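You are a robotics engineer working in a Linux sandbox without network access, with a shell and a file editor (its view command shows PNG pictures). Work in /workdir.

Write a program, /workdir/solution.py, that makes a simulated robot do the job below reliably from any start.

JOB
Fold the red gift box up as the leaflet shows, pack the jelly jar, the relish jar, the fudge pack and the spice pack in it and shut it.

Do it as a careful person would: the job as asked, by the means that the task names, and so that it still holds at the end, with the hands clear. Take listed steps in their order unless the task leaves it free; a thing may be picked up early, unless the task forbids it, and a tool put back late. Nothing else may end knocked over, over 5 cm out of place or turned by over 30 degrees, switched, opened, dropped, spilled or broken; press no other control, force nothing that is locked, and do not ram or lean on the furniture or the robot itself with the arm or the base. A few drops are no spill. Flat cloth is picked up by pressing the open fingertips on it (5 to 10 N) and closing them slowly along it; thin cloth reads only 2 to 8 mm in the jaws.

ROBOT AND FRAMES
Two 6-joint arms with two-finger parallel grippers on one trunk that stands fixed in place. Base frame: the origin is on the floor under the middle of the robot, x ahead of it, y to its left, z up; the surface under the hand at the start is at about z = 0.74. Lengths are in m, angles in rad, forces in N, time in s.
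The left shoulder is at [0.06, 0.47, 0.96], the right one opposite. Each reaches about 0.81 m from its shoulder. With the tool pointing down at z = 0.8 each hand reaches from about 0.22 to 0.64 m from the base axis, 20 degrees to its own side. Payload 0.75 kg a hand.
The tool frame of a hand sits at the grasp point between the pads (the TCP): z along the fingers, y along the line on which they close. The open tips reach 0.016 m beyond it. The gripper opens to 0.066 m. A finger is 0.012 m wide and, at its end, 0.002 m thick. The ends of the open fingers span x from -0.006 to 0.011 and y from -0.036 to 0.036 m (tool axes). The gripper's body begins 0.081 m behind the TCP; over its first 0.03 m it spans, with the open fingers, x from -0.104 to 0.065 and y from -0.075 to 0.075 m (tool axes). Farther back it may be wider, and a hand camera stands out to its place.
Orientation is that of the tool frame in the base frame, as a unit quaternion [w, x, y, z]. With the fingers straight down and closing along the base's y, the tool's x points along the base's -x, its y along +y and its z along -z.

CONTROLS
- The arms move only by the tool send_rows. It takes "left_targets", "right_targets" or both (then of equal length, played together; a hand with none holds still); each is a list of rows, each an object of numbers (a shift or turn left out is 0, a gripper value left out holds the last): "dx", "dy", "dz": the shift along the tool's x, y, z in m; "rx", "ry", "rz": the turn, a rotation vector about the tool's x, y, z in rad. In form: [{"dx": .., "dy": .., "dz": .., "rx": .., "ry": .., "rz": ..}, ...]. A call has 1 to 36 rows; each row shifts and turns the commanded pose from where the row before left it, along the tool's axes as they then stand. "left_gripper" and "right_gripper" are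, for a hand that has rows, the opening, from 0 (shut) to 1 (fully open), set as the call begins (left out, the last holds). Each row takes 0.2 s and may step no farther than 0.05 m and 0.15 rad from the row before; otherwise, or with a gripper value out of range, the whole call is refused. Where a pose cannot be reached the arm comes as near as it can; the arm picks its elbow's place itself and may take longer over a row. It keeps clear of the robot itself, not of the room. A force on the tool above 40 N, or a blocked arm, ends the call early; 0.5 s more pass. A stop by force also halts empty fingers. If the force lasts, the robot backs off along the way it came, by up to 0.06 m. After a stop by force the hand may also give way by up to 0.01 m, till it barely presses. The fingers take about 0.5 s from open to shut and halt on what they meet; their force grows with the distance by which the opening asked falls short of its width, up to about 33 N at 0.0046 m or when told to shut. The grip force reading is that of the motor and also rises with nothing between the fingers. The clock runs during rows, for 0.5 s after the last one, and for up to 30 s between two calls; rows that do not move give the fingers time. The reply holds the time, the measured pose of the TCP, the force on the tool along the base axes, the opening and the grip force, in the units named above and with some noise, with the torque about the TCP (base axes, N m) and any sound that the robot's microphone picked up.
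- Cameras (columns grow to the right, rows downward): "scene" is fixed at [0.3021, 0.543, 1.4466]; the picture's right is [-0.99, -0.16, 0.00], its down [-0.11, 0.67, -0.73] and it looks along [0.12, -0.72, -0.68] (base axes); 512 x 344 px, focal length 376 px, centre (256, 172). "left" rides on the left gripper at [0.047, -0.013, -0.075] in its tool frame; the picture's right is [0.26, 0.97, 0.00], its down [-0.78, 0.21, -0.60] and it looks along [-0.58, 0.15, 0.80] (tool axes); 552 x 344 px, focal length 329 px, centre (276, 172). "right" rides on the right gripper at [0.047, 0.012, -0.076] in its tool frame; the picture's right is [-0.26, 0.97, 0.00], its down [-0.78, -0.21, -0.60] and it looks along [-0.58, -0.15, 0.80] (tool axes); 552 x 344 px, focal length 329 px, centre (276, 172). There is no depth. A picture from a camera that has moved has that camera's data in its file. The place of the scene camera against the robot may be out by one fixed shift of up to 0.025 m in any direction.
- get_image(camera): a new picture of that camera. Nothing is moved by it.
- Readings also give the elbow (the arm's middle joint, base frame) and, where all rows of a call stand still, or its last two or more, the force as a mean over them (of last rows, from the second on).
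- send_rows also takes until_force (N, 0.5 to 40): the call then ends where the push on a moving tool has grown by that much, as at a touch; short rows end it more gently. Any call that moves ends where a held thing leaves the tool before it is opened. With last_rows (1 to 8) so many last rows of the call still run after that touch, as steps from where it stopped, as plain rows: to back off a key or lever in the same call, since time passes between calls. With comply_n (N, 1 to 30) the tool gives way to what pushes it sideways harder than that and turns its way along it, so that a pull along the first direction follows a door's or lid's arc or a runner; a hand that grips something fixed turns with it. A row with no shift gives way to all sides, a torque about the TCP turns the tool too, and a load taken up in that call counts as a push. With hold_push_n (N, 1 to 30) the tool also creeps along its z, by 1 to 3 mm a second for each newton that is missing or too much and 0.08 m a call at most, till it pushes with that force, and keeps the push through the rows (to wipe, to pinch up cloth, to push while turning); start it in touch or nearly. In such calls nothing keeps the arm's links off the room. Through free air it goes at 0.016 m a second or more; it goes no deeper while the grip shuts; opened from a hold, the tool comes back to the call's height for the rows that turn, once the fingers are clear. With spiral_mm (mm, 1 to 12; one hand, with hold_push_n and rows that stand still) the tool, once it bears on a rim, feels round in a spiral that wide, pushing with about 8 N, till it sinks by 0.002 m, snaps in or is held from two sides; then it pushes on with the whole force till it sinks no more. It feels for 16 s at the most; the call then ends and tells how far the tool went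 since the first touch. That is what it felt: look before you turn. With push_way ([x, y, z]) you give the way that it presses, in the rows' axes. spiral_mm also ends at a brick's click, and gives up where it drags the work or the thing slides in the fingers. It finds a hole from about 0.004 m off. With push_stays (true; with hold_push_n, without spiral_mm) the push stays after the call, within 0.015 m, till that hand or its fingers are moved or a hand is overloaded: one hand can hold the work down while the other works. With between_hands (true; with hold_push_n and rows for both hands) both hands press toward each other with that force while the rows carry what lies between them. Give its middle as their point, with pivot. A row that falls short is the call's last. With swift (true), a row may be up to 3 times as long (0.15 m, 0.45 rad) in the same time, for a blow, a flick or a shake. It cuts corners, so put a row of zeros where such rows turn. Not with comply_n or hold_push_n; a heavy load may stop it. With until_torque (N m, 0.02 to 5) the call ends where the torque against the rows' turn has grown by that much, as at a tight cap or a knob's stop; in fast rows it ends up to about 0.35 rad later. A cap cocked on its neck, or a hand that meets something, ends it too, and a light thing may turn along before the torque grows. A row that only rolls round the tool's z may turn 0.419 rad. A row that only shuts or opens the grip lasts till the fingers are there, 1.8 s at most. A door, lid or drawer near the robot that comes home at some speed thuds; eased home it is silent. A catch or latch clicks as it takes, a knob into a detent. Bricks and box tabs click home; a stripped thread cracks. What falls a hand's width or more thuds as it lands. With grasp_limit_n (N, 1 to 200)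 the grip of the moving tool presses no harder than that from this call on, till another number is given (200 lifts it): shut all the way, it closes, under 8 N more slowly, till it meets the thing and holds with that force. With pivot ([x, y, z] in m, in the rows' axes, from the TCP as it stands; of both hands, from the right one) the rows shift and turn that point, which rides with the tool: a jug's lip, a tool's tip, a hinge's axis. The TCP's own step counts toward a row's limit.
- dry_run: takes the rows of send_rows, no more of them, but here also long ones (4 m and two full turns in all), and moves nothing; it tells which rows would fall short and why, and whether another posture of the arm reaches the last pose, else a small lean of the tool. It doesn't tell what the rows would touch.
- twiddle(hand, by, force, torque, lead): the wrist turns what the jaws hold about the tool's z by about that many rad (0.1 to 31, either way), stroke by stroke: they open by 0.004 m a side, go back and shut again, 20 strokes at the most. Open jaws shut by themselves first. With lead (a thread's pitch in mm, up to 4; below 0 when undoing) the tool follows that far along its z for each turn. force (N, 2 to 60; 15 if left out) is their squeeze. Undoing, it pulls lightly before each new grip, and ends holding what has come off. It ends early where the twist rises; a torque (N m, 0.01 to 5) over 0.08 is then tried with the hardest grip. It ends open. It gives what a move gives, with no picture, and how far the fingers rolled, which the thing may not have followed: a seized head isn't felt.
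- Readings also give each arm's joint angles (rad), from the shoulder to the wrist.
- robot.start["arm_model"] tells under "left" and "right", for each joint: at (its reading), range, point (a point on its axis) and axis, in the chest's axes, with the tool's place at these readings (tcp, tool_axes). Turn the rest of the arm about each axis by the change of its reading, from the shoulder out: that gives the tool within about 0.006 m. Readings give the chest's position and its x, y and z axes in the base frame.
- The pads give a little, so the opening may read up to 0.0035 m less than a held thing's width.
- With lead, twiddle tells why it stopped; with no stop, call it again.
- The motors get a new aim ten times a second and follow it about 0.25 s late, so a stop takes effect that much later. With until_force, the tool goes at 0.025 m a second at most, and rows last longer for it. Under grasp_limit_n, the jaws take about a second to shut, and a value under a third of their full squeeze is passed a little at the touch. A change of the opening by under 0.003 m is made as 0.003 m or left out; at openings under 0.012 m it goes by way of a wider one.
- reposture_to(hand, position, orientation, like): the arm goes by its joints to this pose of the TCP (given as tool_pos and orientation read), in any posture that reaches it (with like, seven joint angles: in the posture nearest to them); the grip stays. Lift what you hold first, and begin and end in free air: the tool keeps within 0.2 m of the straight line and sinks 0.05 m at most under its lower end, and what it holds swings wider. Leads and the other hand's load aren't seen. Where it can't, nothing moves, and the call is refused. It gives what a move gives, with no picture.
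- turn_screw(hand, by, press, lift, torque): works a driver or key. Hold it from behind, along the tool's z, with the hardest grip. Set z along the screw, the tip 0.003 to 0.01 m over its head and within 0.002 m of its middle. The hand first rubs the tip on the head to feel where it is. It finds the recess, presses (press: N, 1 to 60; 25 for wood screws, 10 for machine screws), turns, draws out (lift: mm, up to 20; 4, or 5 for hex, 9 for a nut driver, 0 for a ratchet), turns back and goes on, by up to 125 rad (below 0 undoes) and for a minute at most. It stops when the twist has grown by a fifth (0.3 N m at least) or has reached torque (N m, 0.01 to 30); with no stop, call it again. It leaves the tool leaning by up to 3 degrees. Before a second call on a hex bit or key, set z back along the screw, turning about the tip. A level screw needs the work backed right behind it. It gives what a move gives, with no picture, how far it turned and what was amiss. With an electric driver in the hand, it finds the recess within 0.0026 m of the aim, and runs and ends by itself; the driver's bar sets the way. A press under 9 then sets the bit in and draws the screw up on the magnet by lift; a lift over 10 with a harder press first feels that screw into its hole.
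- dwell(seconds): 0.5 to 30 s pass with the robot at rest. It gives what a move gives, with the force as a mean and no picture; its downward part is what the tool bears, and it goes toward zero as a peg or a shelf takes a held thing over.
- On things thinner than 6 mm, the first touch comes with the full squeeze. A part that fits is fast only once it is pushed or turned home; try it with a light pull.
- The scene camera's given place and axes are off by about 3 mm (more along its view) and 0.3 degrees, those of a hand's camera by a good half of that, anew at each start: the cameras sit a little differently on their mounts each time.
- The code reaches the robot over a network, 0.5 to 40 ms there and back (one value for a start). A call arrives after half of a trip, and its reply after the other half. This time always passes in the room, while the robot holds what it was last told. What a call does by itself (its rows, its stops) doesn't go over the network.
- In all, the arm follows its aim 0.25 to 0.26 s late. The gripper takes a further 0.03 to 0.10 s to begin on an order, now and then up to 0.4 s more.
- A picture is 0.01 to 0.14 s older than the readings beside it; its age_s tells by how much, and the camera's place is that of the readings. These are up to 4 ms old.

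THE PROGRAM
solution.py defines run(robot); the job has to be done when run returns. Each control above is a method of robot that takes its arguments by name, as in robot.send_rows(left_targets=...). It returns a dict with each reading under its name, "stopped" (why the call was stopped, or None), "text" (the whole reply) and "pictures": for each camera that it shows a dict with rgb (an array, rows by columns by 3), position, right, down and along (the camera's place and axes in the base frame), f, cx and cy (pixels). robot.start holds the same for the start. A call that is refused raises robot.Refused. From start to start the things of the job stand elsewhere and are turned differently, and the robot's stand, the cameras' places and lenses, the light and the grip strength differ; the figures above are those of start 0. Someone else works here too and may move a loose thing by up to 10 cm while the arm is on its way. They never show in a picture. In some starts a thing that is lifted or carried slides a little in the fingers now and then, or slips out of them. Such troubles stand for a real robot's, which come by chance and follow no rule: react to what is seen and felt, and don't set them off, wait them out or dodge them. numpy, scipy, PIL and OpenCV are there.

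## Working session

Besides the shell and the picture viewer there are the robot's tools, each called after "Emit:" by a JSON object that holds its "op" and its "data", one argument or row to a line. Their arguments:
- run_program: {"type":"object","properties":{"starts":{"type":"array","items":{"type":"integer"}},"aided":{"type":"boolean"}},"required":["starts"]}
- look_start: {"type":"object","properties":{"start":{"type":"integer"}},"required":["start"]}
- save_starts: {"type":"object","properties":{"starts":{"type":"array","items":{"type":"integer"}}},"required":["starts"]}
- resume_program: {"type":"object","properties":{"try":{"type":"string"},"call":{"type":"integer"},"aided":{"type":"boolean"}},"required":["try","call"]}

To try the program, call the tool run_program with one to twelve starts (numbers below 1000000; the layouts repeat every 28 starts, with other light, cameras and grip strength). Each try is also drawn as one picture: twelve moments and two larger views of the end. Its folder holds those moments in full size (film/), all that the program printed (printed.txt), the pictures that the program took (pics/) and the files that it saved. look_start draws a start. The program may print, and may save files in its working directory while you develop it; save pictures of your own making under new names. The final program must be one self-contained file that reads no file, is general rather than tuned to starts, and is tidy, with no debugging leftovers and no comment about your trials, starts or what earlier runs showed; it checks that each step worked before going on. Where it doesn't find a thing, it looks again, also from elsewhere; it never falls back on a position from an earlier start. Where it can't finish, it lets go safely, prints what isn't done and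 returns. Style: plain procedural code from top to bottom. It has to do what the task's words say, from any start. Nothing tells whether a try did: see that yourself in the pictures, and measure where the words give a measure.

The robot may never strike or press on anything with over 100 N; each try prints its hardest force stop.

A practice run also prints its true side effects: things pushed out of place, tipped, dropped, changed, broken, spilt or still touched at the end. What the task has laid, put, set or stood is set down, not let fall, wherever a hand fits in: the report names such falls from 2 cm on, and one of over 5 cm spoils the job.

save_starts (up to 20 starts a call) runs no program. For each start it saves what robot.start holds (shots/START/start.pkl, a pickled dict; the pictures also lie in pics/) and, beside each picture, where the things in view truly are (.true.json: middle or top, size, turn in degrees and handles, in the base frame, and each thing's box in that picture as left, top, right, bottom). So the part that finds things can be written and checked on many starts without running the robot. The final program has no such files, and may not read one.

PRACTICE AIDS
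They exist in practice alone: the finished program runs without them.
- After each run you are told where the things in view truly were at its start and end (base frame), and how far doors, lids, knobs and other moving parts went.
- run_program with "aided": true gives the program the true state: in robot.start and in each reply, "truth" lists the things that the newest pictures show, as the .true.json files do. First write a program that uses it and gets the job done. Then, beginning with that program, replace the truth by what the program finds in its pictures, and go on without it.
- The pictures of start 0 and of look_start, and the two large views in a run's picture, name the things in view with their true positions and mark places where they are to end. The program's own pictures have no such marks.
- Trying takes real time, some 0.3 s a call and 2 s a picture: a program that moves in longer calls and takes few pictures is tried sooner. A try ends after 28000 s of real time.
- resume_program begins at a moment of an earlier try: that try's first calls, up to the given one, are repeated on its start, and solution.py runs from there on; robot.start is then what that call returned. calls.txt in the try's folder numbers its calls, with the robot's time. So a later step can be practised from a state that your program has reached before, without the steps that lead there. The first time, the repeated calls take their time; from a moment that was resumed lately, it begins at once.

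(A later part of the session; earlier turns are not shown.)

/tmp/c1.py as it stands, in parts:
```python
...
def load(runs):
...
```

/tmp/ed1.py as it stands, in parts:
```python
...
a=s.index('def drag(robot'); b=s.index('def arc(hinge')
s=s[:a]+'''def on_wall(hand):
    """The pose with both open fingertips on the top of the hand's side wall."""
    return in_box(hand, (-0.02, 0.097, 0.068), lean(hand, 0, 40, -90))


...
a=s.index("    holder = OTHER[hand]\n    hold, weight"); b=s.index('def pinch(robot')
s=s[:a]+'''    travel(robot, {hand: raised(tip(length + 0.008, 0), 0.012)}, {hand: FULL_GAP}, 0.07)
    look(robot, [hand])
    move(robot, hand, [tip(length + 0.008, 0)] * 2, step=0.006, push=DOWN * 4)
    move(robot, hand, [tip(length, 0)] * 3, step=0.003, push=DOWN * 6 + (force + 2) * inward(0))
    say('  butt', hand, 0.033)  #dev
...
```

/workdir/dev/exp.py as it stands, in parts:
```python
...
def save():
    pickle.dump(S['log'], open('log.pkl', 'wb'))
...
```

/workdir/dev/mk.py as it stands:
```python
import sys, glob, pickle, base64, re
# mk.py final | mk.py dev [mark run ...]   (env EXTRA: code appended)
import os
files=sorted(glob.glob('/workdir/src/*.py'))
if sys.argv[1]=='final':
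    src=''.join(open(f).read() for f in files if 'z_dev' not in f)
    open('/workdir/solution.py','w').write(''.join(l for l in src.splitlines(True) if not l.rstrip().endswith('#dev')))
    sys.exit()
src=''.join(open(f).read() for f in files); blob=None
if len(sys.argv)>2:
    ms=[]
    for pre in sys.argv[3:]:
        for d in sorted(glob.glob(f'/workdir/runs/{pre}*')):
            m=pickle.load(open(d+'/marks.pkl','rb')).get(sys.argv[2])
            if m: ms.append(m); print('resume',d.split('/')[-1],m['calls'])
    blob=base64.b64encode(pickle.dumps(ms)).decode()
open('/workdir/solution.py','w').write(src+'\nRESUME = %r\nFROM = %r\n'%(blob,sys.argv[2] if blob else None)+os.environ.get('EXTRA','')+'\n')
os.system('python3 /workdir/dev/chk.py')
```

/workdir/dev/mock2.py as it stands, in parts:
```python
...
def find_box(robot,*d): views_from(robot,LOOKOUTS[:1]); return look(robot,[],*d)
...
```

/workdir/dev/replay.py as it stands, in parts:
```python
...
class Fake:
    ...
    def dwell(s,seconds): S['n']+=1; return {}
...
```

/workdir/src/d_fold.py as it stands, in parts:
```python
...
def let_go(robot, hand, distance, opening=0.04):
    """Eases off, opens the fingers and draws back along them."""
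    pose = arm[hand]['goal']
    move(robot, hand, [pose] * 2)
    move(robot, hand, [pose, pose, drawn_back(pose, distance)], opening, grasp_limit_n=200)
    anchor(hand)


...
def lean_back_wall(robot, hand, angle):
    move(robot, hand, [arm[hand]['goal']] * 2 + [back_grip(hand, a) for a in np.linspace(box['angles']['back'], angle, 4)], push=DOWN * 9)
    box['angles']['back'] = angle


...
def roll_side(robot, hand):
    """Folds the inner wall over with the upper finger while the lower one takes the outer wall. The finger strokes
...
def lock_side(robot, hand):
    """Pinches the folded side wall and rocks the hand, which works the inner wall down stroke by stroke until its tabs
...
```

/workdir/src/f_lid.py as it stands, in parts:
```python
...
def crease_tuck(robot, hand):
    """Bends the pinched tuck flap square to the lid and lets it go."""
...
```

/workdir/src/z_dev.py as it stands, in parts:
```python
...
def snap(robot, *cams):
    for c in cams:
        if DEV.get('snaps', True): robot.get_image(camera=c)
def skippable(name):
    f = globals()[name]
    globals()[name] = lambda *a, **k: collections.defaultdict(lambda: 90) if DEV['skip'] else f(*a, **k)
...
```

```bash
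cd /workdir; python3 - <<'EOF'
import pickle
for d,k,n in (('078_start112','wings',453),('078_start118','held',241)):
    m=pickle.load(open(f'runs/{d}/minds.pkl','rb')); pickle.dump({'wings':m[n],'held':m[n]},open(f'runs/{d}/marks.pkl','wb'))
EOF
cat > /tmp/extra1.py <<'EOF'
_hold_wall, _mark, _run0, _tuck_in = hold_wall, mark, run, tuck_in
def hold_wall(robot, hand):
    if DEV.get('tucked'): raise ValueError('enough')
    _hold_wall(robot, hand)
    if not DEV['skip']: snap(robot, 'left', 'scene'); say('  holds', hand)
def tuck_in(robot, hand):
    DEV['tucked'] = 1; snap(robot, 'left'); say('  holds', 'left'); _tuck_in(robot, hand)
def mark(name):
    if name == 'right' and not DEV['skip']: raise ValueError('enough')
    _mark(name)
skippable('side_is_up')
def run(robot):
    global FROM
    FROM = 'wings' if (robot.start.get('clock') or robot.dwell(seconds=0.5)['clock']) > 700 else 'held'
    _run0(robot)
EOF
EXTRA="$(cat /tmp/extra1.py)" python3 dev/mk.py dev wings 078_start112 078_start118; for f in /tmp/replay1*.txt; do echo $f $(grep -B1 "'tuck_in'" $f | cut -c1-90 | tail -2 | sed 's/{.*//'); done
```

```text
dups []
unused []
resume 078_start112 453
resume 078_start118 241
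/tmp/replay100.txt
/tmp/replay110.txt 560 ['shut_lid', 'hold_wall', 'press'] [417.5 -1.9] 1.1 570 ['shut_lid', 'tuck_in', 'travel'] [418.9 -0.4] 1.6
/tmp/replay111.txt resync 465 -> 468 ['crease_tuck', 'look', 'take_view'] 469 ['shut_lid', 'tuck_in', 'travel'] [427.3 10.5] 2.4
/tmp/replay112.txt 453 ['shut_lid', 'hold_wall', 'press'] [420.3 2.5] 1.6 463 ['shut_lid', 'tuck_in', 'travel'] [443.5 0.1] 2.7
/tmp/replay113.txt 430 ['shut_lid', 'hold_wall', 'press'] [403.7 7.4] -1.3 440 ['shut_lid', 'tuck_in', 'travel'] [404.8 8.1] -0.7
/tmp/replay114.txt 443 ['shut_lid', 'hold_wall', 'press'] [417.5 5.9] -2.9 453 ['shut_lid', 'tuck_in', 'travel'] [417.3 6.8] -2.0
/tmp/replay115.txt 441 ['shut_lid', 'hold_wall', 'press'] [430.1 2.8] 0.2 451 ['shut_lid', 'tuck_in', 'travel'] [430. 3.4] 1.1
/tmp/replay116.txt 431 ['shut_lid', 'hold_wall', 'press'] [422.1 2.2] -0.7 441 ['shut_lid', 'tuck_in', 'travel'] [425. 2.7] 0.2
/tmp/replay117.txt
/tmp/replay118.txt
/tmp/replay119.txt 476 ['shut_lid', 'hold_wall', 'press'] [423. 3.6] 1.5 486 ['shut_lid', 'tuck_in', 'travel'] [422.9 3.9] 1.6
/tmp/replay120.txt 479 ['shut_lid', 'hold_wall', 'press'] [425.4 -2.6] -2.8 489 ['shut_lid', 'tuck_in', 'travel'] [427.2 -2.2] -2.2
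/tmp/replay121.txt
```

Emit:
{"op": "resume_program", "data": {
  "try": "078_start112",
  "call": 453,
  "aided": true
}}

```text
start 112: the program ran to its end; ended at 865 s after 0 calls; force stops 0; side effects: gift box flap is still touched; picture: runs/081_start112/film.png
truly, at the start (base frame, m): red gift box middle [0.337, -0.051, 0.741], turned -105.0 degrees; jelly jar middle [0.534, 0.167, 0.76], turned 33.0 degrees; red gift box inside top [0.341, -0.052, 0.743], turned -105.0 degrees; relish jar middle [0.53, -0.334, 0.76], turned 94.0 degrees; fudge pack middle [0.661, 0.149, 0.75], turned -149.0 degrees; spice pack middle [0.619, -0.318, 0.75], turned 56.0 degrees; red gift box right back ear middle [0.397, -0.195, 0.741], turned to 0.0 degrees (shut 90.0, open 0.0); red gift box right wall top middle [0.294, -0.212, 0.741], turned to 0.0 degrees (shut 90.0, open 0.0); red gift box right lid wing middle [0.495, -0.208, 0.741], turned to 0.0 degrees (shut 90.0, open 0.0); red gift box right inner wall middle [0.285, -0.247, 0.741], turned to 0.0 degrees (shut 90.0, open 0.0); red gift box right outer wall middle [0.303, -0.178, 0.741], turned to 0.0 degrees (shut 90.0, open 0.0); red gift box back wall middle [0.43, -0.076, 0.741], turned to -0.0 degrees (shut 90.0, open 0.0); red gift box lid middle [0.522, -0.1, 0.741], turned to -0.0 degrees (shut 90.0, open 0.0); red gift box right front ear middle [0.213, -0.146, 0.741], turned to -0.0 degrees (shut 90.0, open 0.0); red gift box tuck flap middle [0.61, -0.123, 0.741], turned to -0.0 degrees (shut 90.0, open 0.0); red gift box front wall middle [0.244, -0.027, 0.741], turned to 0.0 degrees (shut 90.0, open 0.0)
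truly, at the end (base frame, m): red gift box middle [0.423, 0.002, 0.741], turned -89.0 degrees; jelly jar middle [0.457, 0.043, 0.763], turned 48.0 degrees; red gift box inside top [0.427, 0.003, 0.743], turned -89.0 degrees; relish jar middle [0.457, -0.031, 0.763], turned 100.0 degrees; fudge pack middle [0.398, 0.038, 0.753], turned 2.0 degrees; spice pack middle [0.398, -0.033, 0.753], turned 2.0 degrees; red gift box tuck flap middle [0.492, 0.004, 0.96], turned to 2.0 degrees (shut 90.0, open 0.0); red gift box right lid wing middle [0.468, -0.086, 0.871], turned to 82.7 degrees (shut 90.0, open 0.0); red gift box lid middle [0.49, 0.004, 0.869], turned to -1.2 degrees (shut 90.0, open 0.0); red gift box right wall top middle [0.426, -0.093, 0.807], turned to 89.8 degrees (shut 90.0, open 0.0); red gift box left lid wing middle [0.463, 0.091, 0.871], turned to 89.1 degrees (shut 90.0, open 0.0); red gift box right inner wall middle [0.426, -0.089, 0.775], turned to 89.6 degrees (shut 90.0, open 0.0); red gift box right outer wall middle [0.426, -0.096, 0.774], turned to 89.6 degrees (shut 90.0, open 0.0); red gift box back wall middle [0.488, 0.004, 0.774], turned to 89.5 degrees (shut 90.0, open 0.0); red gift box left wall top middle [0.421, 0.098, 0.807], turned to 89.9 degrees (shut 90.0, open 0.0); red gift box left outer wall middle [0.421, 0.101, 0.774], turned to 89.6 degrees (shut 90.0, open 0.0)
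truly, parts that move: red gift box right back ear turns from 90 (shut) to 0 (open) degrees: 0 at the start, -6.8 to 149.3 on the way, 89.6 at the end; red gift box right wall top turns from 90 (shut) to 0 (open) degrees: 0 at the start, -0.2 to 99.3 on the way, 89.8 at the end; red gift box right lid wing turns from 90 (shut) to 0 (open) degrees: 0 at the start, 0 to 139.2 on the way, 82.7 at the end; red gift box right inner wall turns from 90 (shut) to 0 (open) degrees: 0 at the start, 0 to 111.5 on the way, 89.6 at the end; red gift box right outer wall turns from 90 (shut) to 0 (open) degrees: 0 at the start, -2.3 to 90.4 on the way, 89.6 at the end; red gift box back wall turns from 90 (shut) to 0 (open) degrees: -0 at the start, -0 to 139.2 on the way, 89.5 at the end; red gift box lid turns from 90 (shut) to 0 (open) degrees: -0 at the start, -3.5 to 4.2 on the way, -1.2 at the end; red gift box right front ear turns from 90 (shut) to 0 (open) degrees: -0 at the start, -30.2 to 149.5 on the way, 89.6 at the end
n box_panels
    return placements(box['origin'], box['axes'], {**box['angles'], **angles})
  File "solution.py", line 351, in placements
    placed[name] = (R @ fold, shift + R @ (point - fold @ point), R @ point + shift, R @ axis)
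                    ~~^~~~~~
ValueError: matmul: Input operand 0 does not have enough dimensions (has 0, gufunc core with signature (n?,k),(k,m?)->(n?,m?) requires 1)
```

Emit:
{"op": "resume_program", "data": {
  "try": "078_start118",
  "call": 241,
  "aided": true
}}

```text
start 118: the program ran to its end; ended at 470 s after 0 calls; force stops 0; side effects: gift box lid is still touched; gift box right inner is still touched; picture: runs/082_start118/film.png
truly, at the start (base frame, m): red gift box middle [0.261, 0.029, 0.741], turned -84.0 degrees; jelly jar middle [0.406, 0.219, 0.76], turned 19.0 degrees; red gift box inside top [0.265, 0.029, 0.743], turned -84.0 degrees; relish jar middle [0.394, -0.228, 0.76], turned -144.0 degrees; fudge pack middle [0.581, 0.223, 0.75], turned -32.0 degrees; spice pack middle [0.478, -0.177, 0.75], turned 113.0 degrees; red gift box right wall top middle [0.278, -0.137, 0.741], turned to 0.0 degrees (shut 90.0, open 0.0); red gift box right inner wall middle [0.281, -0.172, 0.741], turned to 0.0 degrees (shut 90.0, open 0.0); red gift box right outer wall middle [0.274, -0.102, 0.741], turned to 0.0 degrees (shut 90.0, open 0.0); red gift box right back ear middle [0.368, -0.085, 0.741], turned to 0.0 degrees (shut 90.0, open 0.0); red gift box right front ear middle [0.179, -0.103, 0.741], turned to -0.0 degrees (shut 90.0, open 0.0); red gift box right lid wing middle [0.464, -0.063, 0.741], turned to 0.0 degrees (shut 90.0, open 0.0); red gift box left back ear middle [0.344, 0.161, 0.741], turned to 0.0 degrees (shut 90.0, open 0.0); red gift box left outer wall middle [0.249, 0.159, 0.741], turned to 0.0 degrees (shut 90.0, open 0.0); red gift box left wall top middle [0.245, 0.195, 0.741], turned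 to 0.0 degrees (shut 90.0, open 0.0); red gift box back wall middle [0.358, 0.038, 0.741], turned to -0.0 degrees (shut 90.0, open 0.0)
truly, at the end (base frame, m): red gift box middle [0.428, 0.013, 0.742], turned -88.0 degrees; jelly jar middle [0.49, 0.343, 0.76], turned 37.0 degrees; red gift box inside top [0.432, 0.013, 0.743], turned -88.0 degrees; relish jar middle [0.67, -0.251, 0.76], turned -140.0 degrees; fudge pack middle [0.581, 0.223, 0.75], turned -32.0 degrees; spice pack middle [0.589, -0.234, 0.75], turned 160.0 degrees; red gift box left lid wing middle [0.503, 0.127, 0.869], turned to 0.2 degrees (shut 90.0, open 0.0); red gift box left back ear middle [0.465, 0.11, 0.777], turned to 87.3 degrees (shut 90.0, open 0.0); red gift box right inner wall middle [0.434, -0.173, 0.797], turned to 8.5 degrees (shut 90.0, open 0.0); red gift box right wall top middle [0.433, -0.146, 0.774], turned to 3.1 degrees (shut 90.0, open 0.0); red gift box lid middle [0.507, 0.016, 0.868], turned to 5.6 degrees (shut 90.0, open 0.0); red gift box back wall middle [0.497, 0.015, 0.774], turned to 80.7 degrees (shut 90.0, open 0.0); red gift box left outer wall middle [0.423, 0.144, 0.742], turned to 0.1 degrees (shut 90.0, open 0.0); red gift box right outer wall middle [0.432, -0.114, 0.757], turned to 28.6 degrees (shut 90.0, open 0.0); red gift box left wall top middle [0.422, 0.18, 0.742], turned to -0.0 degrees (shut 90.0, open 0.0); red gift box right front ear middle [0.394, -0.085, 0.774], turned to 85.9 degrees (shut 90.0, open 0.0)
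truly, parts that move: red gift box right wall top turns from 90 (shut) to 0 (open) degrees: 0 at the start, -0.3 to 19.6 on the way, 3.1 at the end; red gift box right inner wall turns from 90 (shut) to 0 (open) degrees: 0 at the start, 0 to 32.4 on the way, 8.5 at the end; red gift box right outer wall turns from 90 (shut) to 0 (open) degrees: 0 at the start, -2.1 to 83 on the way, 28.6 at the end; red gift box right back ear turns from 90 (shut) to 0 (open) degrees: 0 at the start, -6.7 to 150.3 on the way, 89.6 at the end; red gift box right front ear turns from 90 (shut) to 0 (open) degrees: -0 at the start, -28.5 to 144.3 on the way, 85.9 at the end; red gift box right lid wing turns from 90 (shut) to 0 (open) degrees: 0 at the start, 0 to 0.1 on the way, 0.1 at the end; red gift box left back ear turns from 90 (shut) to 0 (open) degrees: 0 at the start, -26.1 to 146.9 on the way, 87.3 at the end; red gift box left outer wall turns from 90 (shut) to 0 (open) degrees: 0 at the start, -2.4 to 1 on the way, 0.1 at the end
n box_panels
    return placements(box['origin'], box['axes'], {**box['angles'], **angles})
  File "solution.py", line 351, in placements
    placed[name] = (R @ fold, shift + R @ (point - fold @ point), R @ point + shift, R @ axis)
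                    ~~^~~~~~
ValueError: matmul: Input operand 0 does not have enough dimensions (has 0, gufunc core with signature (n?,k),(k,m?)->(n?,m?) requires 1)
```

```bash
cd /workdir; ls runs | tail -3; cat runs/079*/dev.txt runs/080*/dev.txt | cut -c1-220
```

```text
078_start121
081_start112
082_start118cat: 'runs/079*/dev.txt': No such file or directory
cat: 'runs/080*/dev.txt': No such file or directory
```

```bash
cd /workdir; cat > /tmp/extra0.py <<'EOF'
def _run(robot):
    set_up_dummy = None
    DEV['skip'] = 'x'; mark('x')
    (lid_test if DEV['calls'] > 400 else lock_test)(robot)
EOF
cat > /tmp/extra1.py <<'EOF'
def lid_test(robot):
    hold_wall(robot, 'left'); snap(robot, 'left', 'scene'); say('  holds', 'left')
    crease_tuck(robot, 'right'); snap(robot, 'left'); say('  holds', 'left')
    tuck_in(robot, 'right')
    let_go(robot, 'left', 0.06, 0.05)
    find_box(robot, 'lid', 'tuck'); mark('failed')
def lock_test(robot):
    roll_side(robot, 'right')
    lean_back_wall(robot, 'left', 93)
    mark('rolled')
    lock_side(robot, 'right')
EOF
cat > dev/go.sh <<'EOF'
cd /workdir; EXTRA="$(cat /tmp/extra0.py /tmp/extra1.py)" python3 dev/mk.py dev wings 078_start112 078_start118
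EOF
sh dev/go.sh
```

```text
dups []
unused []
resume 078_start112 453
resume 078_start118 241
```

Emit:
{"op": "resume_program", "data": {
  "try": "078_start112",
  "call": 453,
  "aided": true
}}

```text
start 112: the program ran to its end; ended at 934 s after 46 calls; force stops 0; side effects: none; picture: runs/083_start112/film.png
truly, at the start (base frame, m): red gift box middle [0.337, -0.051, 0.741], turned -105.0 degrees; jelly jar middle [0.534, 0.167, 0.76], turned 33.0 degrees; red gift box inside top [0.341, -0.052, 0.743], turned -105.0 degrees; relish jar middle [0.53, -0.334, 0.76], turned 94.0 degrees; fudge pack middle [0.661, 0.149, 0.75], turned -149.0 degrees; spice pack middle [0.619, -0.318, 0.75], turned 56.0 degrees; red gift box right back ear middle [0.397, -0.195, 0.741], turned to 0.0 degrees (shut 90.0, open 0.0); red gift box right wall top middle [0.294, -0.212, 0.741], turned to 0.0 degrees (shut 90.0, open 0.0); red gift box right lid wing middle [0.495, -0.208, 0.741], turned to 0.0 degrees (shut 90.0, open 0.0); red gift box right inner wall middle [0.285, -0.247, 0.741], turned to 0.0 degrees (shut 90.0, open 0.0); red gift box right outer wall middle [0.303, -0.178, 0.741], turned to 0.0 degrees (shut 90.0, open 0.0); red gift box back wall middle [0.43, -0.076, 0.741], turned to -0.0 degrees (shut 90.0, open 0.0); red gift box lid middle [0.522, -0.1, 0.741], turned to -0.0 degrees (shut 90.0, open 0.0); red gift box right front ear middle [0.213, -0.146, 0.741], turned to -0.0 degrees (shut 90.0, open 0.0); red gift box tuck flap middle [0.61, -0.123, 0.741], turned to -0.0 degrees (shut 90.0, open 0.0); red gift box front wall middle [0.244, -0.027, 0.741], turned to 0.0 degrees (shut 90.0, open 0.0)
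truly, at the end (base frame, m): red gift box middle [0.469, 0.003, 0.741], turned -88.0 degrees; jelly jar middle [0.501, 0.045, 0.763], turned 48.0 degrees; red gift box inside top [0.473, 0.004, 0.743], turned -88.0 degrees; relish jar middle [0.501, -0.03, 0.763], turned 101.0 degrees; fudge pack middle [0.441, 0.039, 0.753], turned 2.0 degrees; spice pack middle [0.441, -0.033, 0.753], turned 3.0 degrees; red gift box left lid wing middle [0.463, 0.091, 0.821], turned to 89.0 degrees (shut 90.0, open 0.0); red gift box left wall top middle [0.466, 0.099, 0.807], turned to 89.6 degrees (shut 90.0, open 0.0); red gift box right lid wing middle [0.468, -0.084, 0.821], turned to 88.3 degrees (shut 90.0, open 0.0); red gift box right wall top middle [0.472, -0.092, 0.807], turned to 89.7 degrees (shut 90.0, open 0.0); red gift box left outer wall middle [0.466, 0.102, 0.774], turned to 89.6 degrees (shut 90.0, open 0.0); red gift box left inner wall middle [0.467, 0.095, 0.775], turned to 89.7 degrees (shut 90.0, open 0.0); red gift box right outer wall middle [0.472, -0.095, 0.774], turned to 89.6 degrees (shut 90.0, open 0.0); red gift box right inner wall middle [0.472, -0.088, 0.775], turned to 89.7 degrees (shut 90.0, open 0.0); red gift box tuck flap middle [0.399, 0.001, 0.871], turned to 39.3 degrees (shut 90.0, open 0.0); red gift box front wall middle [0.406, 0.001, 0.774], turned to 90.5 degrees (shut 90.0, open 0.0)
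truly, parts that move: red gift box right back ear turns from 90 (shut) to 0 (open) degrees: 0 at the start, 0 to 0 on the way, 0 at the end; red gift box right wall top turns from 90 (shut) to 0 (open) degrees: 0 at the start, 0 to 89.8 on the way, 89.7 at the end; red gift box right lid wing turns from 90 (shut) to 0 (open) degrees: 0 at the start, 0 to 89 on the way, 88.3 at the end; red gift box right inner wall turns from 90 (shut) to 0 (open) degrees: 0 at the start, 0 to 89.7 on the way, 89.7 at the end; red gift box right outer wall turns from 90 (shut) to 0 (open) degrees: 0 at the start, 0 to 89.6 on the way, 89.6 at the end; red gift box back wall turns from 90 (shut) to 0 (open) degrees: -0 at the start, -0 to 91.2 on the way, 91.2 at the end; red gift box lid turns from 90 (shut) to 0 (open) degrees: -0 at the start, -1.2 to 87.1 on the way, 55.8 at the end; red gift box right front ear turns from 90 (shut) to 0 (open) degrees: -0 at the start, -0 to -0 on the way, -0 at the end
```

Emit:
{"op": "resume_program", "data": {
  "try": "078_start118",
  "call": 241,
  "aided": true
}}

```text
start 118: the program ran to its end; ended at 561 s after 51 calls; force stops 0; side effects: gift box lid is still touched; gift box right side is still touched; gift box right inner is still touched; picture: runs/084_start118/film.png
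truly, at the start (base frame, m): red gift box middle [0.261, 0.029, 0.741], turned -84.0 degrees; jelly jar middle [0.406, 0.219, 0.76], turned 19.0 degrees; red gift box inside top [0.265, 0.029, 0.743], turned -84.0 degrees; relish jar middle [0.394, -0.228, 0.76], turned -144.0 degrees; fudge pack middle [0.581, 0.223, 0.75], turned -32.0 degrees; spice pack middle [0.478, -0.177, 0.75], turned 113.0 degrees; red gift box right wall top middle [0.278, -0.137, 0.741], turned to 0.0 degrees (shut 90.0, open 0.0); red gift box right inner wall middle [0.281, -0.172, 0.741], turned to 0.0 degrees (shut 90.0, open 0.0); red gift box right outer wall middle [0.274, -0.102, 0.741], turned to 0.0 degrees (shut 90.0, open 0.0); red gift box right back ear middle [0.368, -0.085, 0.741], turned to 0.0 degrees (shut 90.0, open 0.0); red gift box right front ear middle [0.179, -0.103, 0.741], turned to -0.0 degrees (shut 90.0, open 0.0); red gift box right lid wing middle [0.464, -0.063, 0.741], turned to 0.0 degrees (shut 90.0, open 0.0); red gift box left back ear middle [0.344, 0.161, 0.741], turned to 0.0 degrees (shut 90.0, open 0.0); red gift box left outer wall middle [0.249, 0.159, 0.741], turned to 0.0 degrees (shut 90.0, open 0.0); red gift box left wall top middle [0.245, 0.195, 0.741], turned to 0.0 degrees (shut 90.0, open 0.0); red gift box back wall middle [0.358, 0.038, 0.741], turned to -0.0 degrees (shut 90.0, open 0.0)
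truly, at the end (base frame, m): red gift box middle [0.425, 0.008, 0.743], turned -87.0 degrees; jelly jar middle [0.49, 0.343, 0.76], turned 37.0 degrees; red gift box inside top [0.429, 0.008, 0.745], turned -87.0 degrees; relish jar middle [0.67, -0.251, 0.76], turned -140.0 degrees; fudge pack middle [0.581, 0.223, 0.75], turned -32.0 degrees; spice pack middle [0.589, -0.234, 0.75], turned 160.0 degrees; red gift box right front ear middle [0.392, -0.088, 0.779], turned to 89.7 degrees (shut 90.0, open 0.0); red gift box right outer wall middle [0.43, -0.09, 0.777], turned to 90.1 degrees (shut 90.0, open 0.0); red gift box right inner wall middle [0.43, -0.082, 0.781], turned to 116.0 degrees (shut 90.0, open 0.0); red gift box right wall top middle [0.431, -0.086, 0.811], turned to 60.8 degrees (shut 90.0, open 0.0); red gift box left lid wing middle [0.479, 0.124, 0.87], turned to 0.2 degrees (shut 90.0, open 0.0); red gift box left back ear middle [0.454, 0.107, 0.773], turned to 87.1 degrees (shut 90.0, open 0.0); red gift box lid middle [0.485, 0.013, 0.87], turned to 2.7 degrees (shut 90.0, open 0.0); red gift box back wall middle [0.488, 0.012, 0.775], turned to 91.0 degrees (shut 90.0, open 0.0); red gift box front wall middle [0.358, 0.005, 0.776], turned to 84.6 degrees (shut 90.0, open 0.0); red gift box left front ear middle [0.382, 0.102, 0.777], turned to 87.9 degrees (shut 90.0, open 0.0)
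truly, parts that move: red gift box right wall top turns from 90 (shut) to 0 (open) degrees: 0 at the start, 0 to 70.8 on the way, 60.8 at the end; red gift box right inner wall turns from 90 (shut) to 0 (open) degrees: 0 at the start, 0 to 118.1 on the way, 116 at the end; red gift box right outer wall turns from 90 (shut) to 0 (open) degrees: 0 at the start, 0 to 90.4 on the way, 90.1 at the end; red gift box right back ear turns from 90 (shut) to 0 (open) degrees: 0 at the start, 0 to 94.7 on the way, 89.7 at the end; red gift box right front ear turns from 90 (shut) to 0 (open) degrees: -0 at the start, -0 to 90.3 on the way, 89.7 at the end; red gift box right lid wing turns from 90 (shut) to 0 (open) degrees: 0 at the start, 0 to 0.1 on the way, 0.1 at the end; red gift box left back ear turns from 90 (shut) to 0 (open) degrees: 0 at the start, 0 to 87.3 on the way, 87.1 at the end; red gift box left outer wall turns from 90 (shut) to 0 (open) degrees: 0 at the start, 0 to 0.7 on the way, 0.7 at the end
6, in <lambda>
    globals()[name] = lambda *a, **k: collections.defaultdict(lambda: 90) if DEV['skip'] else f(*a, **k)
                                                                                              ~^^^^^^^^^
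  File "solution.py", line 1293, in lock_side
    raise Stuck(f'the tabs of the {hand} wall do not click home')
<run_path>.Stuck: the tabs of the right wall do not click home
```

```bash
cd /workdir; for d in $(ls runs | tail -2); do echo $d; cat runs/$d/dev.txt | cut -c1-200; done
```

```text
083_start112
458 873s   holds [-22.5  99.2  63.6] g49.8 [ 1. -0. 18.] tuck=2 lw=89 rw=83 | 423 3 741 y2 t0
461 883s   bent [ 36.8  58.4 191.4] g2.1 [-5. -3.  3.] lid=4 tuck=85 lw=89 rw=83 | 447 6 742 y2 t0
   see 467 look share 0.90 err [-3.5 -0.   0.4] *tuck-1 lt-10 li+10 lw+7 rt-10 ri+10
468 892s   holds [-48.1 109.8  44.6] g49.8 [0. 0. 3.] tuck=47 lw=89 rw=83? | 442 1 741 y1 t0
472 901s   at 15 68 [ -5.4   2.2 195.5] g56.7 [19. 17.  4.] lid=14 tuck=66 lw=89 rw=83 | 442 1 741 y1 t0
474 903s   at 32 84 [-37.6   1.1 159.2] g56.9 [8. 8. 6.] lid=30 tuck=81 lw=89 rw=85 | 442 1 741 y1 t0
476 905s   at 43 104 [-49.8  -4.2 123.9] g57.3 [-4. -6.  5.] lid=45 tuck=92 lw=89 rw=88 | 446 3 741 y0 t0
478 906s   at 50 124 [-43.9  -5.8 109.4] g49.3 [-12. -13.   3.] lid=55 tuck=87 lw=89 rw=88 | 460 5 741 y1 t0
480 908s   at 58 128 [-42.8  -4.7  94.1] g46.0 [10. 17. -2.] lid=65 tuck=76 lw=89 rw=88 | 469 5 741 y1 t0
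482 909s   at 66 122 [-48.8  -3.6  86.3] g45.6 [10. 16. -2.] lid=70 tuck=67 lw=89 rw=89 | 469 5 741 y1 t0
484 911s   at 73 111 [-54.9  -1.3  82.3] g50.6 [-10. -12.   2.] lid=73 tuck=54 lw=89 rw=89 | 469 5 741 y1 t0
486 912s   at 79 98 [-58.   -1.2  77.7] g54.8 [-3. -5.  3.] lid=77 tuck=50 lw=89 rw=89 | 469 5 741 y1 t0
489 915s   pressed [-8.3  1.8 70.2] g54.4 [ 5.  5. 14.] lid=87 tuck=38 lw=89 rw=89 | 469 5 741 y1 t0
   BAD 499 find_box share 0.87 err [-2.4 -3.5 -0. ] *lid+0 *tuck+34 lt-10 li+10 lw+7 rt-10 ri+10
499 934s == failed lid=56? tuck=39 lw=89 rw=88 | 469 3 741 y2 t0
499 934s END lid=56? tuck=39 lw=89 rw=88 | 469 3 741 y2 t0
084_start118
242 472s   under [-32.9 218.5  56.3] g65.8 [-6. -2.  5.] back=81 lid=6 lbe=87 rfe=86 ro=34 rt=3 ri=8 | 428 13 742 y2 t0
244 476s   over [-36.7 114.3 118.3] g65.6 [-5. -5.  1.] back=81 lid=5 lbe=87 ro=74 rt=8 ri=15 | 428 13 742 y2 t0
246 478s   over [-36.6  74.8  98.2] g65.8 [-7. -8.  6.] back=81 lid=5 lbe=87 rt=16 ri=25 | 428 13 741 y2 t0
248 480s   over [-34.   53.6  71.1] g65.8 [-6. -8.  5.] front=86 back=81 lid=5 lbe=87 rt=56 ri=34 | 428 13 741 y2 t0
250 481s   down 202 [-32.6  50.6  55.2] g53.9 [-7. -7.  5.] front=86 back=82 lid=5 lbe=87 rbe=95 rt=71 ri=38 | 428 13 741 y2 t0
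252 482s   down 225 [-28.7  57.4  37.3] g41.4 [-6. -9.  6.] front=86 back=82 lid=5 lbe=87 rbe=94 rt=70 ri=65 | 428 14 741 y2 t0
254 483s   down 248 [-28.2  72.3  23.8] g26.6 [-6. -6.  4.] front=86 back=82 lid=4 lbe=87 rt=67 ri=93 | 429 15 741 y1 t0
255 485s == rolled front=86 lid=4 lbe=87 rt=66 ri=94 | 429 15 741 y2 t0
257 488s   pinched [-22.7  95.7  17. ] g9.0 [ 9. 15. -5.] front=86 lid=3 lbe=87 rt=63 ri=117 | 430 13 742 y3 t0
258 491s   slid [-23.   98.3  15.5] g11.0 [ -7. -10.  11.] front=86 lid=3 lbe=87 rt=65 ri=114 | 429 12 741 y3 t0
260 494s   pinched [-25.7  97.5  14.3] g9.0 [ 7. 13. -1.] front=86 lid=3 lbe=87 rt=65 ri=115 | 427 11 742 y3 t0
261 497s   slid [-24.7  99.5  12.9] g11.9 [ -9. -13.  11.] front=86 lid=3 lbe=87 rt=66 ri=113 | 428 11 741 y3 t0
263 500s   pinched [-26.5  97.8  11.7] g9.0 [10. 15. -3.] front=86 lid=3 lbe=87 rt=64 ri=115 | 426 10 741 y3 t0
264 503s   slid [-25.7 100.   10.8] g13.0 [ -9. -14.   8.] front=86 lid=3 lbe=87 rt=67 ri=113 | 427 11 742 y3 t0
266 506s   pinched [-21.8  98.2  17.1] g9.2 [ 5.  7. -3.] front=85 lid=2 lbe=87 rt=63 ri=116 | 429 10 742 y4 t0
267 510s   slid [-21.8 100.8  15.6] g13.2 [ -6. -10.  12.] front=85 lid=2 lbe=87 rt=65 ri=115 | 429 11 741 y4 t0
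269 513s   pinched [-25.2  97.7  13.4] g9.0 [ 9. 14. -2.] front=85 lid=2 lbe=87 rt=64 ri=116 | 427 10 741 y3 t0
270 516s   slid [-25.  100.3  12. ] g11.4 [ -8. -12.  10.] front=85 lid=2 lbe=87 rt=66 ri=114 | 426 10 741 y3 t0
272 519s   pinched [-26.8  98.3  11.4] g9.0 [ 8. 14. -3.] front=85 lid=2 lbe=87 rt=64 ri=116 | 425 10 742 y2 t0
273 522s   slid [-25.3  99.9  10.3] g12.1 [ -8. -12.   8.] front=85 lid=2 lbe=87 rt=66 ri=114 | 426 11 742 y3 t0
275 525s   pinched [-22.1  97.7  16.7] g9.2 [ 8. 16. -4.] front=85 lid=2 lbe=87 rt=62 ri=118 | 427 10 742 y3 t0
276 528s   slid [-21.6 100.2  15.1] g12.3 [ -8. -11.  12.] front=85 lid=2 lbe=87 rt=64 ri=116 | 427 10 741 y3 t0
278 531s   pinched [-25.7  98.7  13. ] g9.0 [ 7. 13. -2.] front=85 lid=2 lbe=87 rt=63 ri=117 | 424 9 742 y2 t0
279 534s   slid [-24.2 101.1  11.7] g13.2 [ -8. -13.  12.] front=85 lid=2 lbe=87 rt=65 ri=115 | 425 10 741 y2 t0
281 537s   pinched [-26.6  99.1  10.8] g9.0 [ 7. 13. -3.] front=85 lid=3 lbe=87 rt=63 ri=117 | 423 9 742 y2 t1
282 540s   slid [-24.9 100.5   9.8] g11.0 [ -8. -12.   8.] front=85 lid=2 lbe=87 rt=65 ri=115 | 424 9 742 y2 t0
284 543s   pinched [-22.3  98.7  15.2] g9.2 [ 8. 13. -3.] front=85 lid=2 lbe=87 rt=62 ri=118 | 425 9 742 y3 t0
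285 546s   slid [-22.4 101.   13.4] g12.1 [ -9. -12.  14.] front=85 lid=2 lbe=87 rt=64 ri=116 | 425 10 741 y3 t0
287 549s   pinched [-26.   98.9  11.9] g9.0 [10. 16. -2.] front=85 lid=2 lbe=87 rt=62 ri=117 | 423 9 742 y2 t0
288 553s   slid [-24.  101.7  10.3] g13.0 [ -8. -13.  12.] front=85 lid=2 lbe=87 rt=64 ri=115 | 423 9 741 y2 t0
290 556s   pinched [-26.7  99.1  10. ] g9.0 [ 9. 16. -2.] front=85 lid=2 lbe=87 rt=63 ri=117 | 422 8 742 y2 t1
291 559s   slid [-24.1 101.4   8.7] g13.4 [ -8. -12.   7.] front=85 lid=2 lbe=87 rt=65 ri=115 | 423 9 742 y2 t0
Traceback (most recent call last):
  File "solution.py", line 1892, in run
    _run(robot)
    ~~~~^^^^^^^
  File "solution.py", line 1905, in _run
    (lid_test if DEV['calls'] > 400 else lock_test)(robot)
    ~~~~~~~~~~~~~~~~~~~~~~~~~~~~~~~~~~~~~~~~~~~~~~~^^^^^^^
  File "solution.py", line 1916, in lock_test
    lock_side(robot, 'right')
    ~~~~~~~~~^^^^^^^^^^^^^^^^
  File "solution.py", line 1856, in <lambda>
    globals()[name] = lambda *a, **k: collections.defaultdict(lambda: 90) if DEV['skip'] else f(*a, **k)
                                                                                              ~^^^^^^^^^
  File "solution.py", line 1293, in lock_side
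    raise Stuck(f'the tabs of the {hand} wall do not click home')
<run_path>.Stuck: the tabs of the right wall do not click home

292 561s END front=85 lid=3 lbe=87 rt=61 ri=116 | 425 8 743 y3 t1
```

```bash
cd /workdir; for d in runs/074_start6[1245689] runs/074_start7? runs/073_start5[6789]; do echo $d; awk '/== held/{f=1} /== right/{f=0} f' $d/dev.txt | grep "down 248\|rolled\|pinched\|slid" | cut -c1-150 | sed 's/lbe=[0-9?]* //; s/lfe=[0-9?]* //'; done
```

```text
runs/074_start61
304 536s   down 248 [-30.1  69.7  25.6] g25.0 [-6. -8.  7.] front=87 back=86 rt=98 ri=62 | 436 0 741 y-3 t0
305 538s == rolled front=87 lid=3 rt=98 ri=62 | 436 0 741 y-3 t0
307 541s   pinched [-25.1  91.   23.5] g12.1 [ 6. 11. -6.] front=87 lid=3 rt=70 ri=106 | 437 -2 742 y-2 t0
309 544s   pinched [-21.8  94.4  20. ] g9.2 [10. 14. -6.] front=87 lid=2 rt=69 ri=111 | 437 -4 742 y-1 t0
310 547s   slid [-21.2  97.   18.3] g12.1 [ -8. -11.  16.] front=87 lid=2 rt=80 ri=100 | 437 -4 741 y-1 t0
runs/074_start62
288 504s   down 248 [-25.6  69.9  26.8] g25.0 [-6. -9.  6.] back=86 rt=99 ri=61 | 420 11 741 y-1 t0
289 505s == rolled lid=2 rt=99 ri=61 | 419 11 741 y0 t0
291 509s   pinched [-19.7  93.7  24.5] g9.4 [ 6. 12. -2.] lid=2 rt=70 ri=110 | 420 9 741 y1 t0
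292 512s   slid [-19.4  95.3  23. ] g10.7 [ -9. -12.  19.] lid=2 rt=80 ri=100 | 420 9 741 y1 t0
runs/074_start64
284 510s   down 248 [-26.1  68.6  25.3] g25.1 [-6. -8.  6.] back=86 rt=99 ri=61 | 421 9 741 y-5 t0
285 512s == rolled lid=3 rt=99 ri=61 | 421 9 741 y-4 t0
287 515s   pinched [-21.5  91.4  24.7] g9.2 [ 3.  9. -3.] lid=2 rt=70 ri=110 | 422 7 741 y-3 t0
288 518s   slid [-21.6  92.9  23.1] g10.5 [ -8. -10.  20.] lid=2 rt=80 ri=100 | 422 7 741 y-3 t0
runs/074_start65
277 493s   down 248 [-25.5  72.7  25.3] g27.4 [-3. -6.  5.] back=86 rt=99 ri=60 | 415 17 741 y-1 t0
278 495s == rolled lid=2 rt=98 ri=60 | 414 17 742 y0 t0
280 498s   pinched [-21.   93.6  22.8] g9.1 [ 9. 15. -6.] lid=2 rt=72 ri=109 | 416 16 741 y1 t0
281 501s   slid [-20.4  95.4  21.6] g10.6 [ -9. -14.  18.] lid=2 rt=81 ri=99 | 416 16 741 y1 t0
runs/074_start66
294 517s   down 248 [-26.2  70.6  25.5] g25.5 [-6. -8.  8.] front=87 rt=99 ri=61 | 416 17 741 y-2 t0
295 519s == rolled front=87 lid=2 rt=99 ri=61 | 414 17 741 y0 t0
297 523s   pinched [-23.   90.5  24.5] g14.4 [ 1.  4. -4.] front=87 lid=2 rt=74 ri=99 | 414 16 742 y1 t0
299 526s   pinched [-18.6  94.3  22. ] g9.1 [ 8. 14.  1.] front=87 lid=2 rt=68 ri=112 | 414 15 741 y1 t0
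300 529s   slid [-18.5  96.8  20.1] g12.2 [ -7. -12.  16.] front=87 lid=2 rt=80 ri=100 | 414 15 741 y1 t0
runs/074_start68
310 531s   down 248 [-24.7  69.3  27.4] g24.6 [-5. -8.  6.] rt=99 ri=60 | 423 12 741 y-1 t0
311 532s == rolled lid=2 rt=99 ri=61 | 421 12 741 y0 t0
313 535s   pinched [-21.5  90.9  26.2] g11.2 [ 4. 11. -2.] lid=2 rt=70 ri=107 | 422 11 741 y1 t0
314 538s   slid [-21.4  92.7  24.2] g10.3 [ -9. -11.  19.] lid=2 rt=80 ri=100 | 422 11 741 y1 t0
runs/074_start69
280 499s   down 248 [-28.8  69.9  24.3] g26.4 [-5. -8.  5.] back=87 rt=99 ri=61 | 426 14 741 y-1 t0
281 501s == rolled lid=3 rt=99 ri=61 | 425 13 741 y-1 t0
283 503s   pinched [-21.1  93.2  21.9] g9.0 [ 8. 14. -6.] front=87 lid=3 rt=68 ri=112 | 428 12 741 y1 t0
284 506s   slid [-21.4  94.   21.3] g10.4 [ -9. -16.  18.] front=86 lid=2 rt=80 ri=100 | 427 12 742 y1 t0
runs/074_start70
260 465s   down 248 [-24.5  71.9  25.2] g24.8 [-6. -7.  5.] front=86 back=86 lid=2 rt=98 ri=61 | 428 9 741 y1 t0
261 467s == rolled front=86 lid=2 rt=98 ri=61 | 428 8 741 y1 t0
263 469s   pinched [-20.7  95.5  19.4] g8.8 [ 8. 13. -8.] front=86 lid=3 rt=67 ri=113 | 429 6 741 y3 t0
264 472s   slid [-20.9  97.3  17.9] g10.9 [ -9. -12.  16.] front=86 lid=3 rt=80 ri=100 | 429 6 741 y3 t0
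runs/074_start71
267 488s   down 248 [-28.4  69.8  26.4] g24.8 [-5. -8.  7.] back=87 rt=99 ri=61 | 413 5 741 y0 t0
268 490s == rolled lid=3 rt=99 ri=61 | 412 5 741 y0 t0
270 493s   pinched [-21.6  91.7  26. ] g9.1 [ 6. 14. -0.] lid=2 rt=69 ri=111 | 415 4 741 y1 t0
271 496s   slid [-21.7  92.7  24.4] g10.4 [-10. -14.  20.] lid=2 rt=81 ri=99 | 415 4 741 y2 t0
runs/073_start56
266 475s   down 248 [-27.   71.8  22. ] g26.2 [-7. -9.  4.] front=87 back=85 lid=3 rt=91 ri=70 | 426 9 741 y1 t0
267 477s == rolled front=87 lid=3 rt=91 ri=69 | 426 9 741 y1 t0
269 480s   pinched [-19.   95.9  19.2] g9.0 [ 9. 13. -8.] front=86 lid=3 rt=69 ri=111 | 430 6 742 y3 t0
270 483s   slid [-19.4  97.9  17.7] g11.9 [ -7. -10.  14.] front=85 lid=3 rt=77 ri=103 | 429 6 741 y3 t0
272 486s   pinched [-21.4  96.8  16.3] g9.0 [ 9. 14. -1.] front=85 lid=3 rt=77 ri=103 | 428 5 741 y3 t0
273 489s   slid [-21.8  99.3  15. ] g12.5 [-10. -15.  13.] front=85 lid=3 rt=80 ri=100 | 427 5 741 y3 t0
runs/073_start57
285 497s   down 248 [-28.   70.2  25.9] g24.3 [-5. -8.  6.] back=86 rt=98 ri=62 | 420 20 741 y-4 t0
286 499s == rolled lid=3 rt=98 ri=62 | 419 20 741 y-3 t0
288 502s   pinched [-21.9  92.8  23.7] g9.3 [ 9. 16. -4.] lid=2 rt=71 ri=109 | 421 18 741 y-1 t0
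289 505s   slid [-22.   94.4  22.3] g10.4 [ -8. -12.  20.] lid=2 rt=80 ri=100 | 421 18 741 y-1 t0
runs/073_start58
279 503s   down 248 [-25.9  69.9  23.8] g26.2 [-8. -8.  4.] front=87 back=86 rt=98 ri=62 | 435 15 741 y-1 t0
280 504s == rolled front=87 lid=2 rt=98 ri=62 | 435 15 741 y0 t0
282 508s   pinched [-20.2  93.1  22.4] g9.9 [ 9. 12. -7.] front=87 lid=2 rt=69 ri=110 | 437 12 742 y2 t0
283 511s   slid [-20.1  95.   20.5] g11.2 [ -8. -10.  16.] front=86 lid=2 rt=77 ri=104 | 437 12 741 y2 t0
285 515s   pinched [-20.8  94.2  19.4] g9.2 [10. 15. -3.] front=86 lid=2 rt=78 ri=102 | 436 11 741 y2 t0
286 518s   slid [-20.1  95.9  17.8] g12.3 [-10. -14.  15.] front=86 lid=2 rt=82 ri=99 | 436 12 741 y2 t0
runs/073_start59
316 542s   down 248 [-27.1  70.7  24.7] g24.9 [-6. -8.  6.] front=87 back=87 rt=99 ri=61 | 434 14 741 y-1 t0
317 544s == rolled front=87 lid=3 rt=99 ri=61 | 433 13 741 y0 t0
319 547s   pinched [-21.8  91.9  23.2] g12.9 [ 2.  7. -5.] front=87 lid=2 rt=72 ri=103 | 435 11 741 y1 t0
321 550s   pinched [-22.1  95.6  19.2] g9.2 [ 8. 12. -2.] front=87 lid=2 rt=69 ri=111 | 434 9 741 y1 t0
322 553s   slid [-21.6  97.7  17.7] g11.8 [-10. -13.  15.] front=87 lid=2 rt=79 ri=101 | 434 10 741 y1 t0
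324 556s   pinched [-24.3  96.5  14.3] g9.2 [ 8. 13.  0.] lid=2 rt=80 ri=100 | 432 9 741 y1 t0
325 559s   slid [-24.3  98.1  13.3] g12.0 [ -9. -14.  10.] front=87 lid=2 rt=81 ri=100 | 432 9 742 y1 t0
```

```bash
cd /workdir; sed -n '/^def blank_panels/,/^def edge_samples/p' src/b_see.py; ls runs/083_start112/pics | grep png | head -8; ls runs/084_start118/pics | grep png | head -12; python3 - <<'EOF'
import cv2,numpy as np,glob
from PIL import Image
fs=sorted(glob.glob('/workdir/runs/083_start112/pics/*_left.png'))[-4:-1]
fs=[f for f in sorted(glob.glob('/workdir/runs/083_start112/pics/*_left.png')) if '/000' not in f][:2]
print(fs)
ims=[cv2.resize(np.uint8(255*(np.array(Image.open(f).convert('RGB'))/255)**.6),(828,516),interpolation=cv2.INTER_CUBIC) for f in fs]
Image.fromarray(np.hstack(ims)).save('/workdir/v/a.png')
EOF
```

```text
def blank_panels():
    """name: (parent, a point of the hinge, the way the flat panel runs from it, outline), in mm on the flat blank."""
    panels = {
        'floor': (None, (0, 0), (1, 0), both_sides([(-64, 98.3), (64, 98.3)])),
        'front': ('floor', (-64, 0), (-1, 0), both_sides([(-120, 3), (-123, 8), (-129, 10), (-129, 95), (-64, 95)])),
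        'back': ('floor', (64, 0), (1, 0), both_sides([(64, 95), (129, 95)])),
        'lid': ('back', (129, 0), (1, 0), both_sides([(129, 87), (253.6, 87)])),
        'tuck': ('lid', (253.6, 0), (1, 0), both_sides([(253.6, 82.5), (298, 82.5), (306, 80), (312, 74), (314.5, 65)])),
    }
    ear = [(67, 95), (67, 151), (71, 154.5), (110, 154.5), (125, 129), (127.5, 95)]
    wing = [(132, 87), (135, 100), (143, 113), (155, 125), (185, 142), (227.5, 142), (246.5, 87)]
    for hand, side in SIDE.items():
        for name, parent, hinge, along, points in (
                (' front ear', 'front', 95, -1, ear),
                (' back ear', 'back', 95, 1, ear),
                (' outer', 'floor', 98.3, 1, [(-65, 98.3), (-65, 163.2), (65, 163.2), (65, 98.3)]),
                (' top', hand + ' outer', 163.2, 1, [(-61, 163.2), (-61, 170), (61, 170), (61, 163.2)]),
                (' inner', hand + ' top', 170, 1, [(-61, 170), (-58.5, 233.5), (58.5, 233.5), (61, 170)]),
                (' wing', 'lid', 87, 1, wing)):
            panels[hand + name] = (parent, (0, side * hinge), (0, side), mirrored(points, along, side))
    return panels


def edge_samples(outline):
505_left.png
509_left.png
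510_scene.png
513_scene.png
518_scene.png
519_right.png
520_left.png
524_scene.png
282_right.png
285_scene.png
287_scene.png
289_scene.png
291_scene.png
293_scene.png
295_scene.png
['/workdir/runs/083_start112/pics/505_left.png', '/workdir/runs/083_start112/pics/509_left.png']
```

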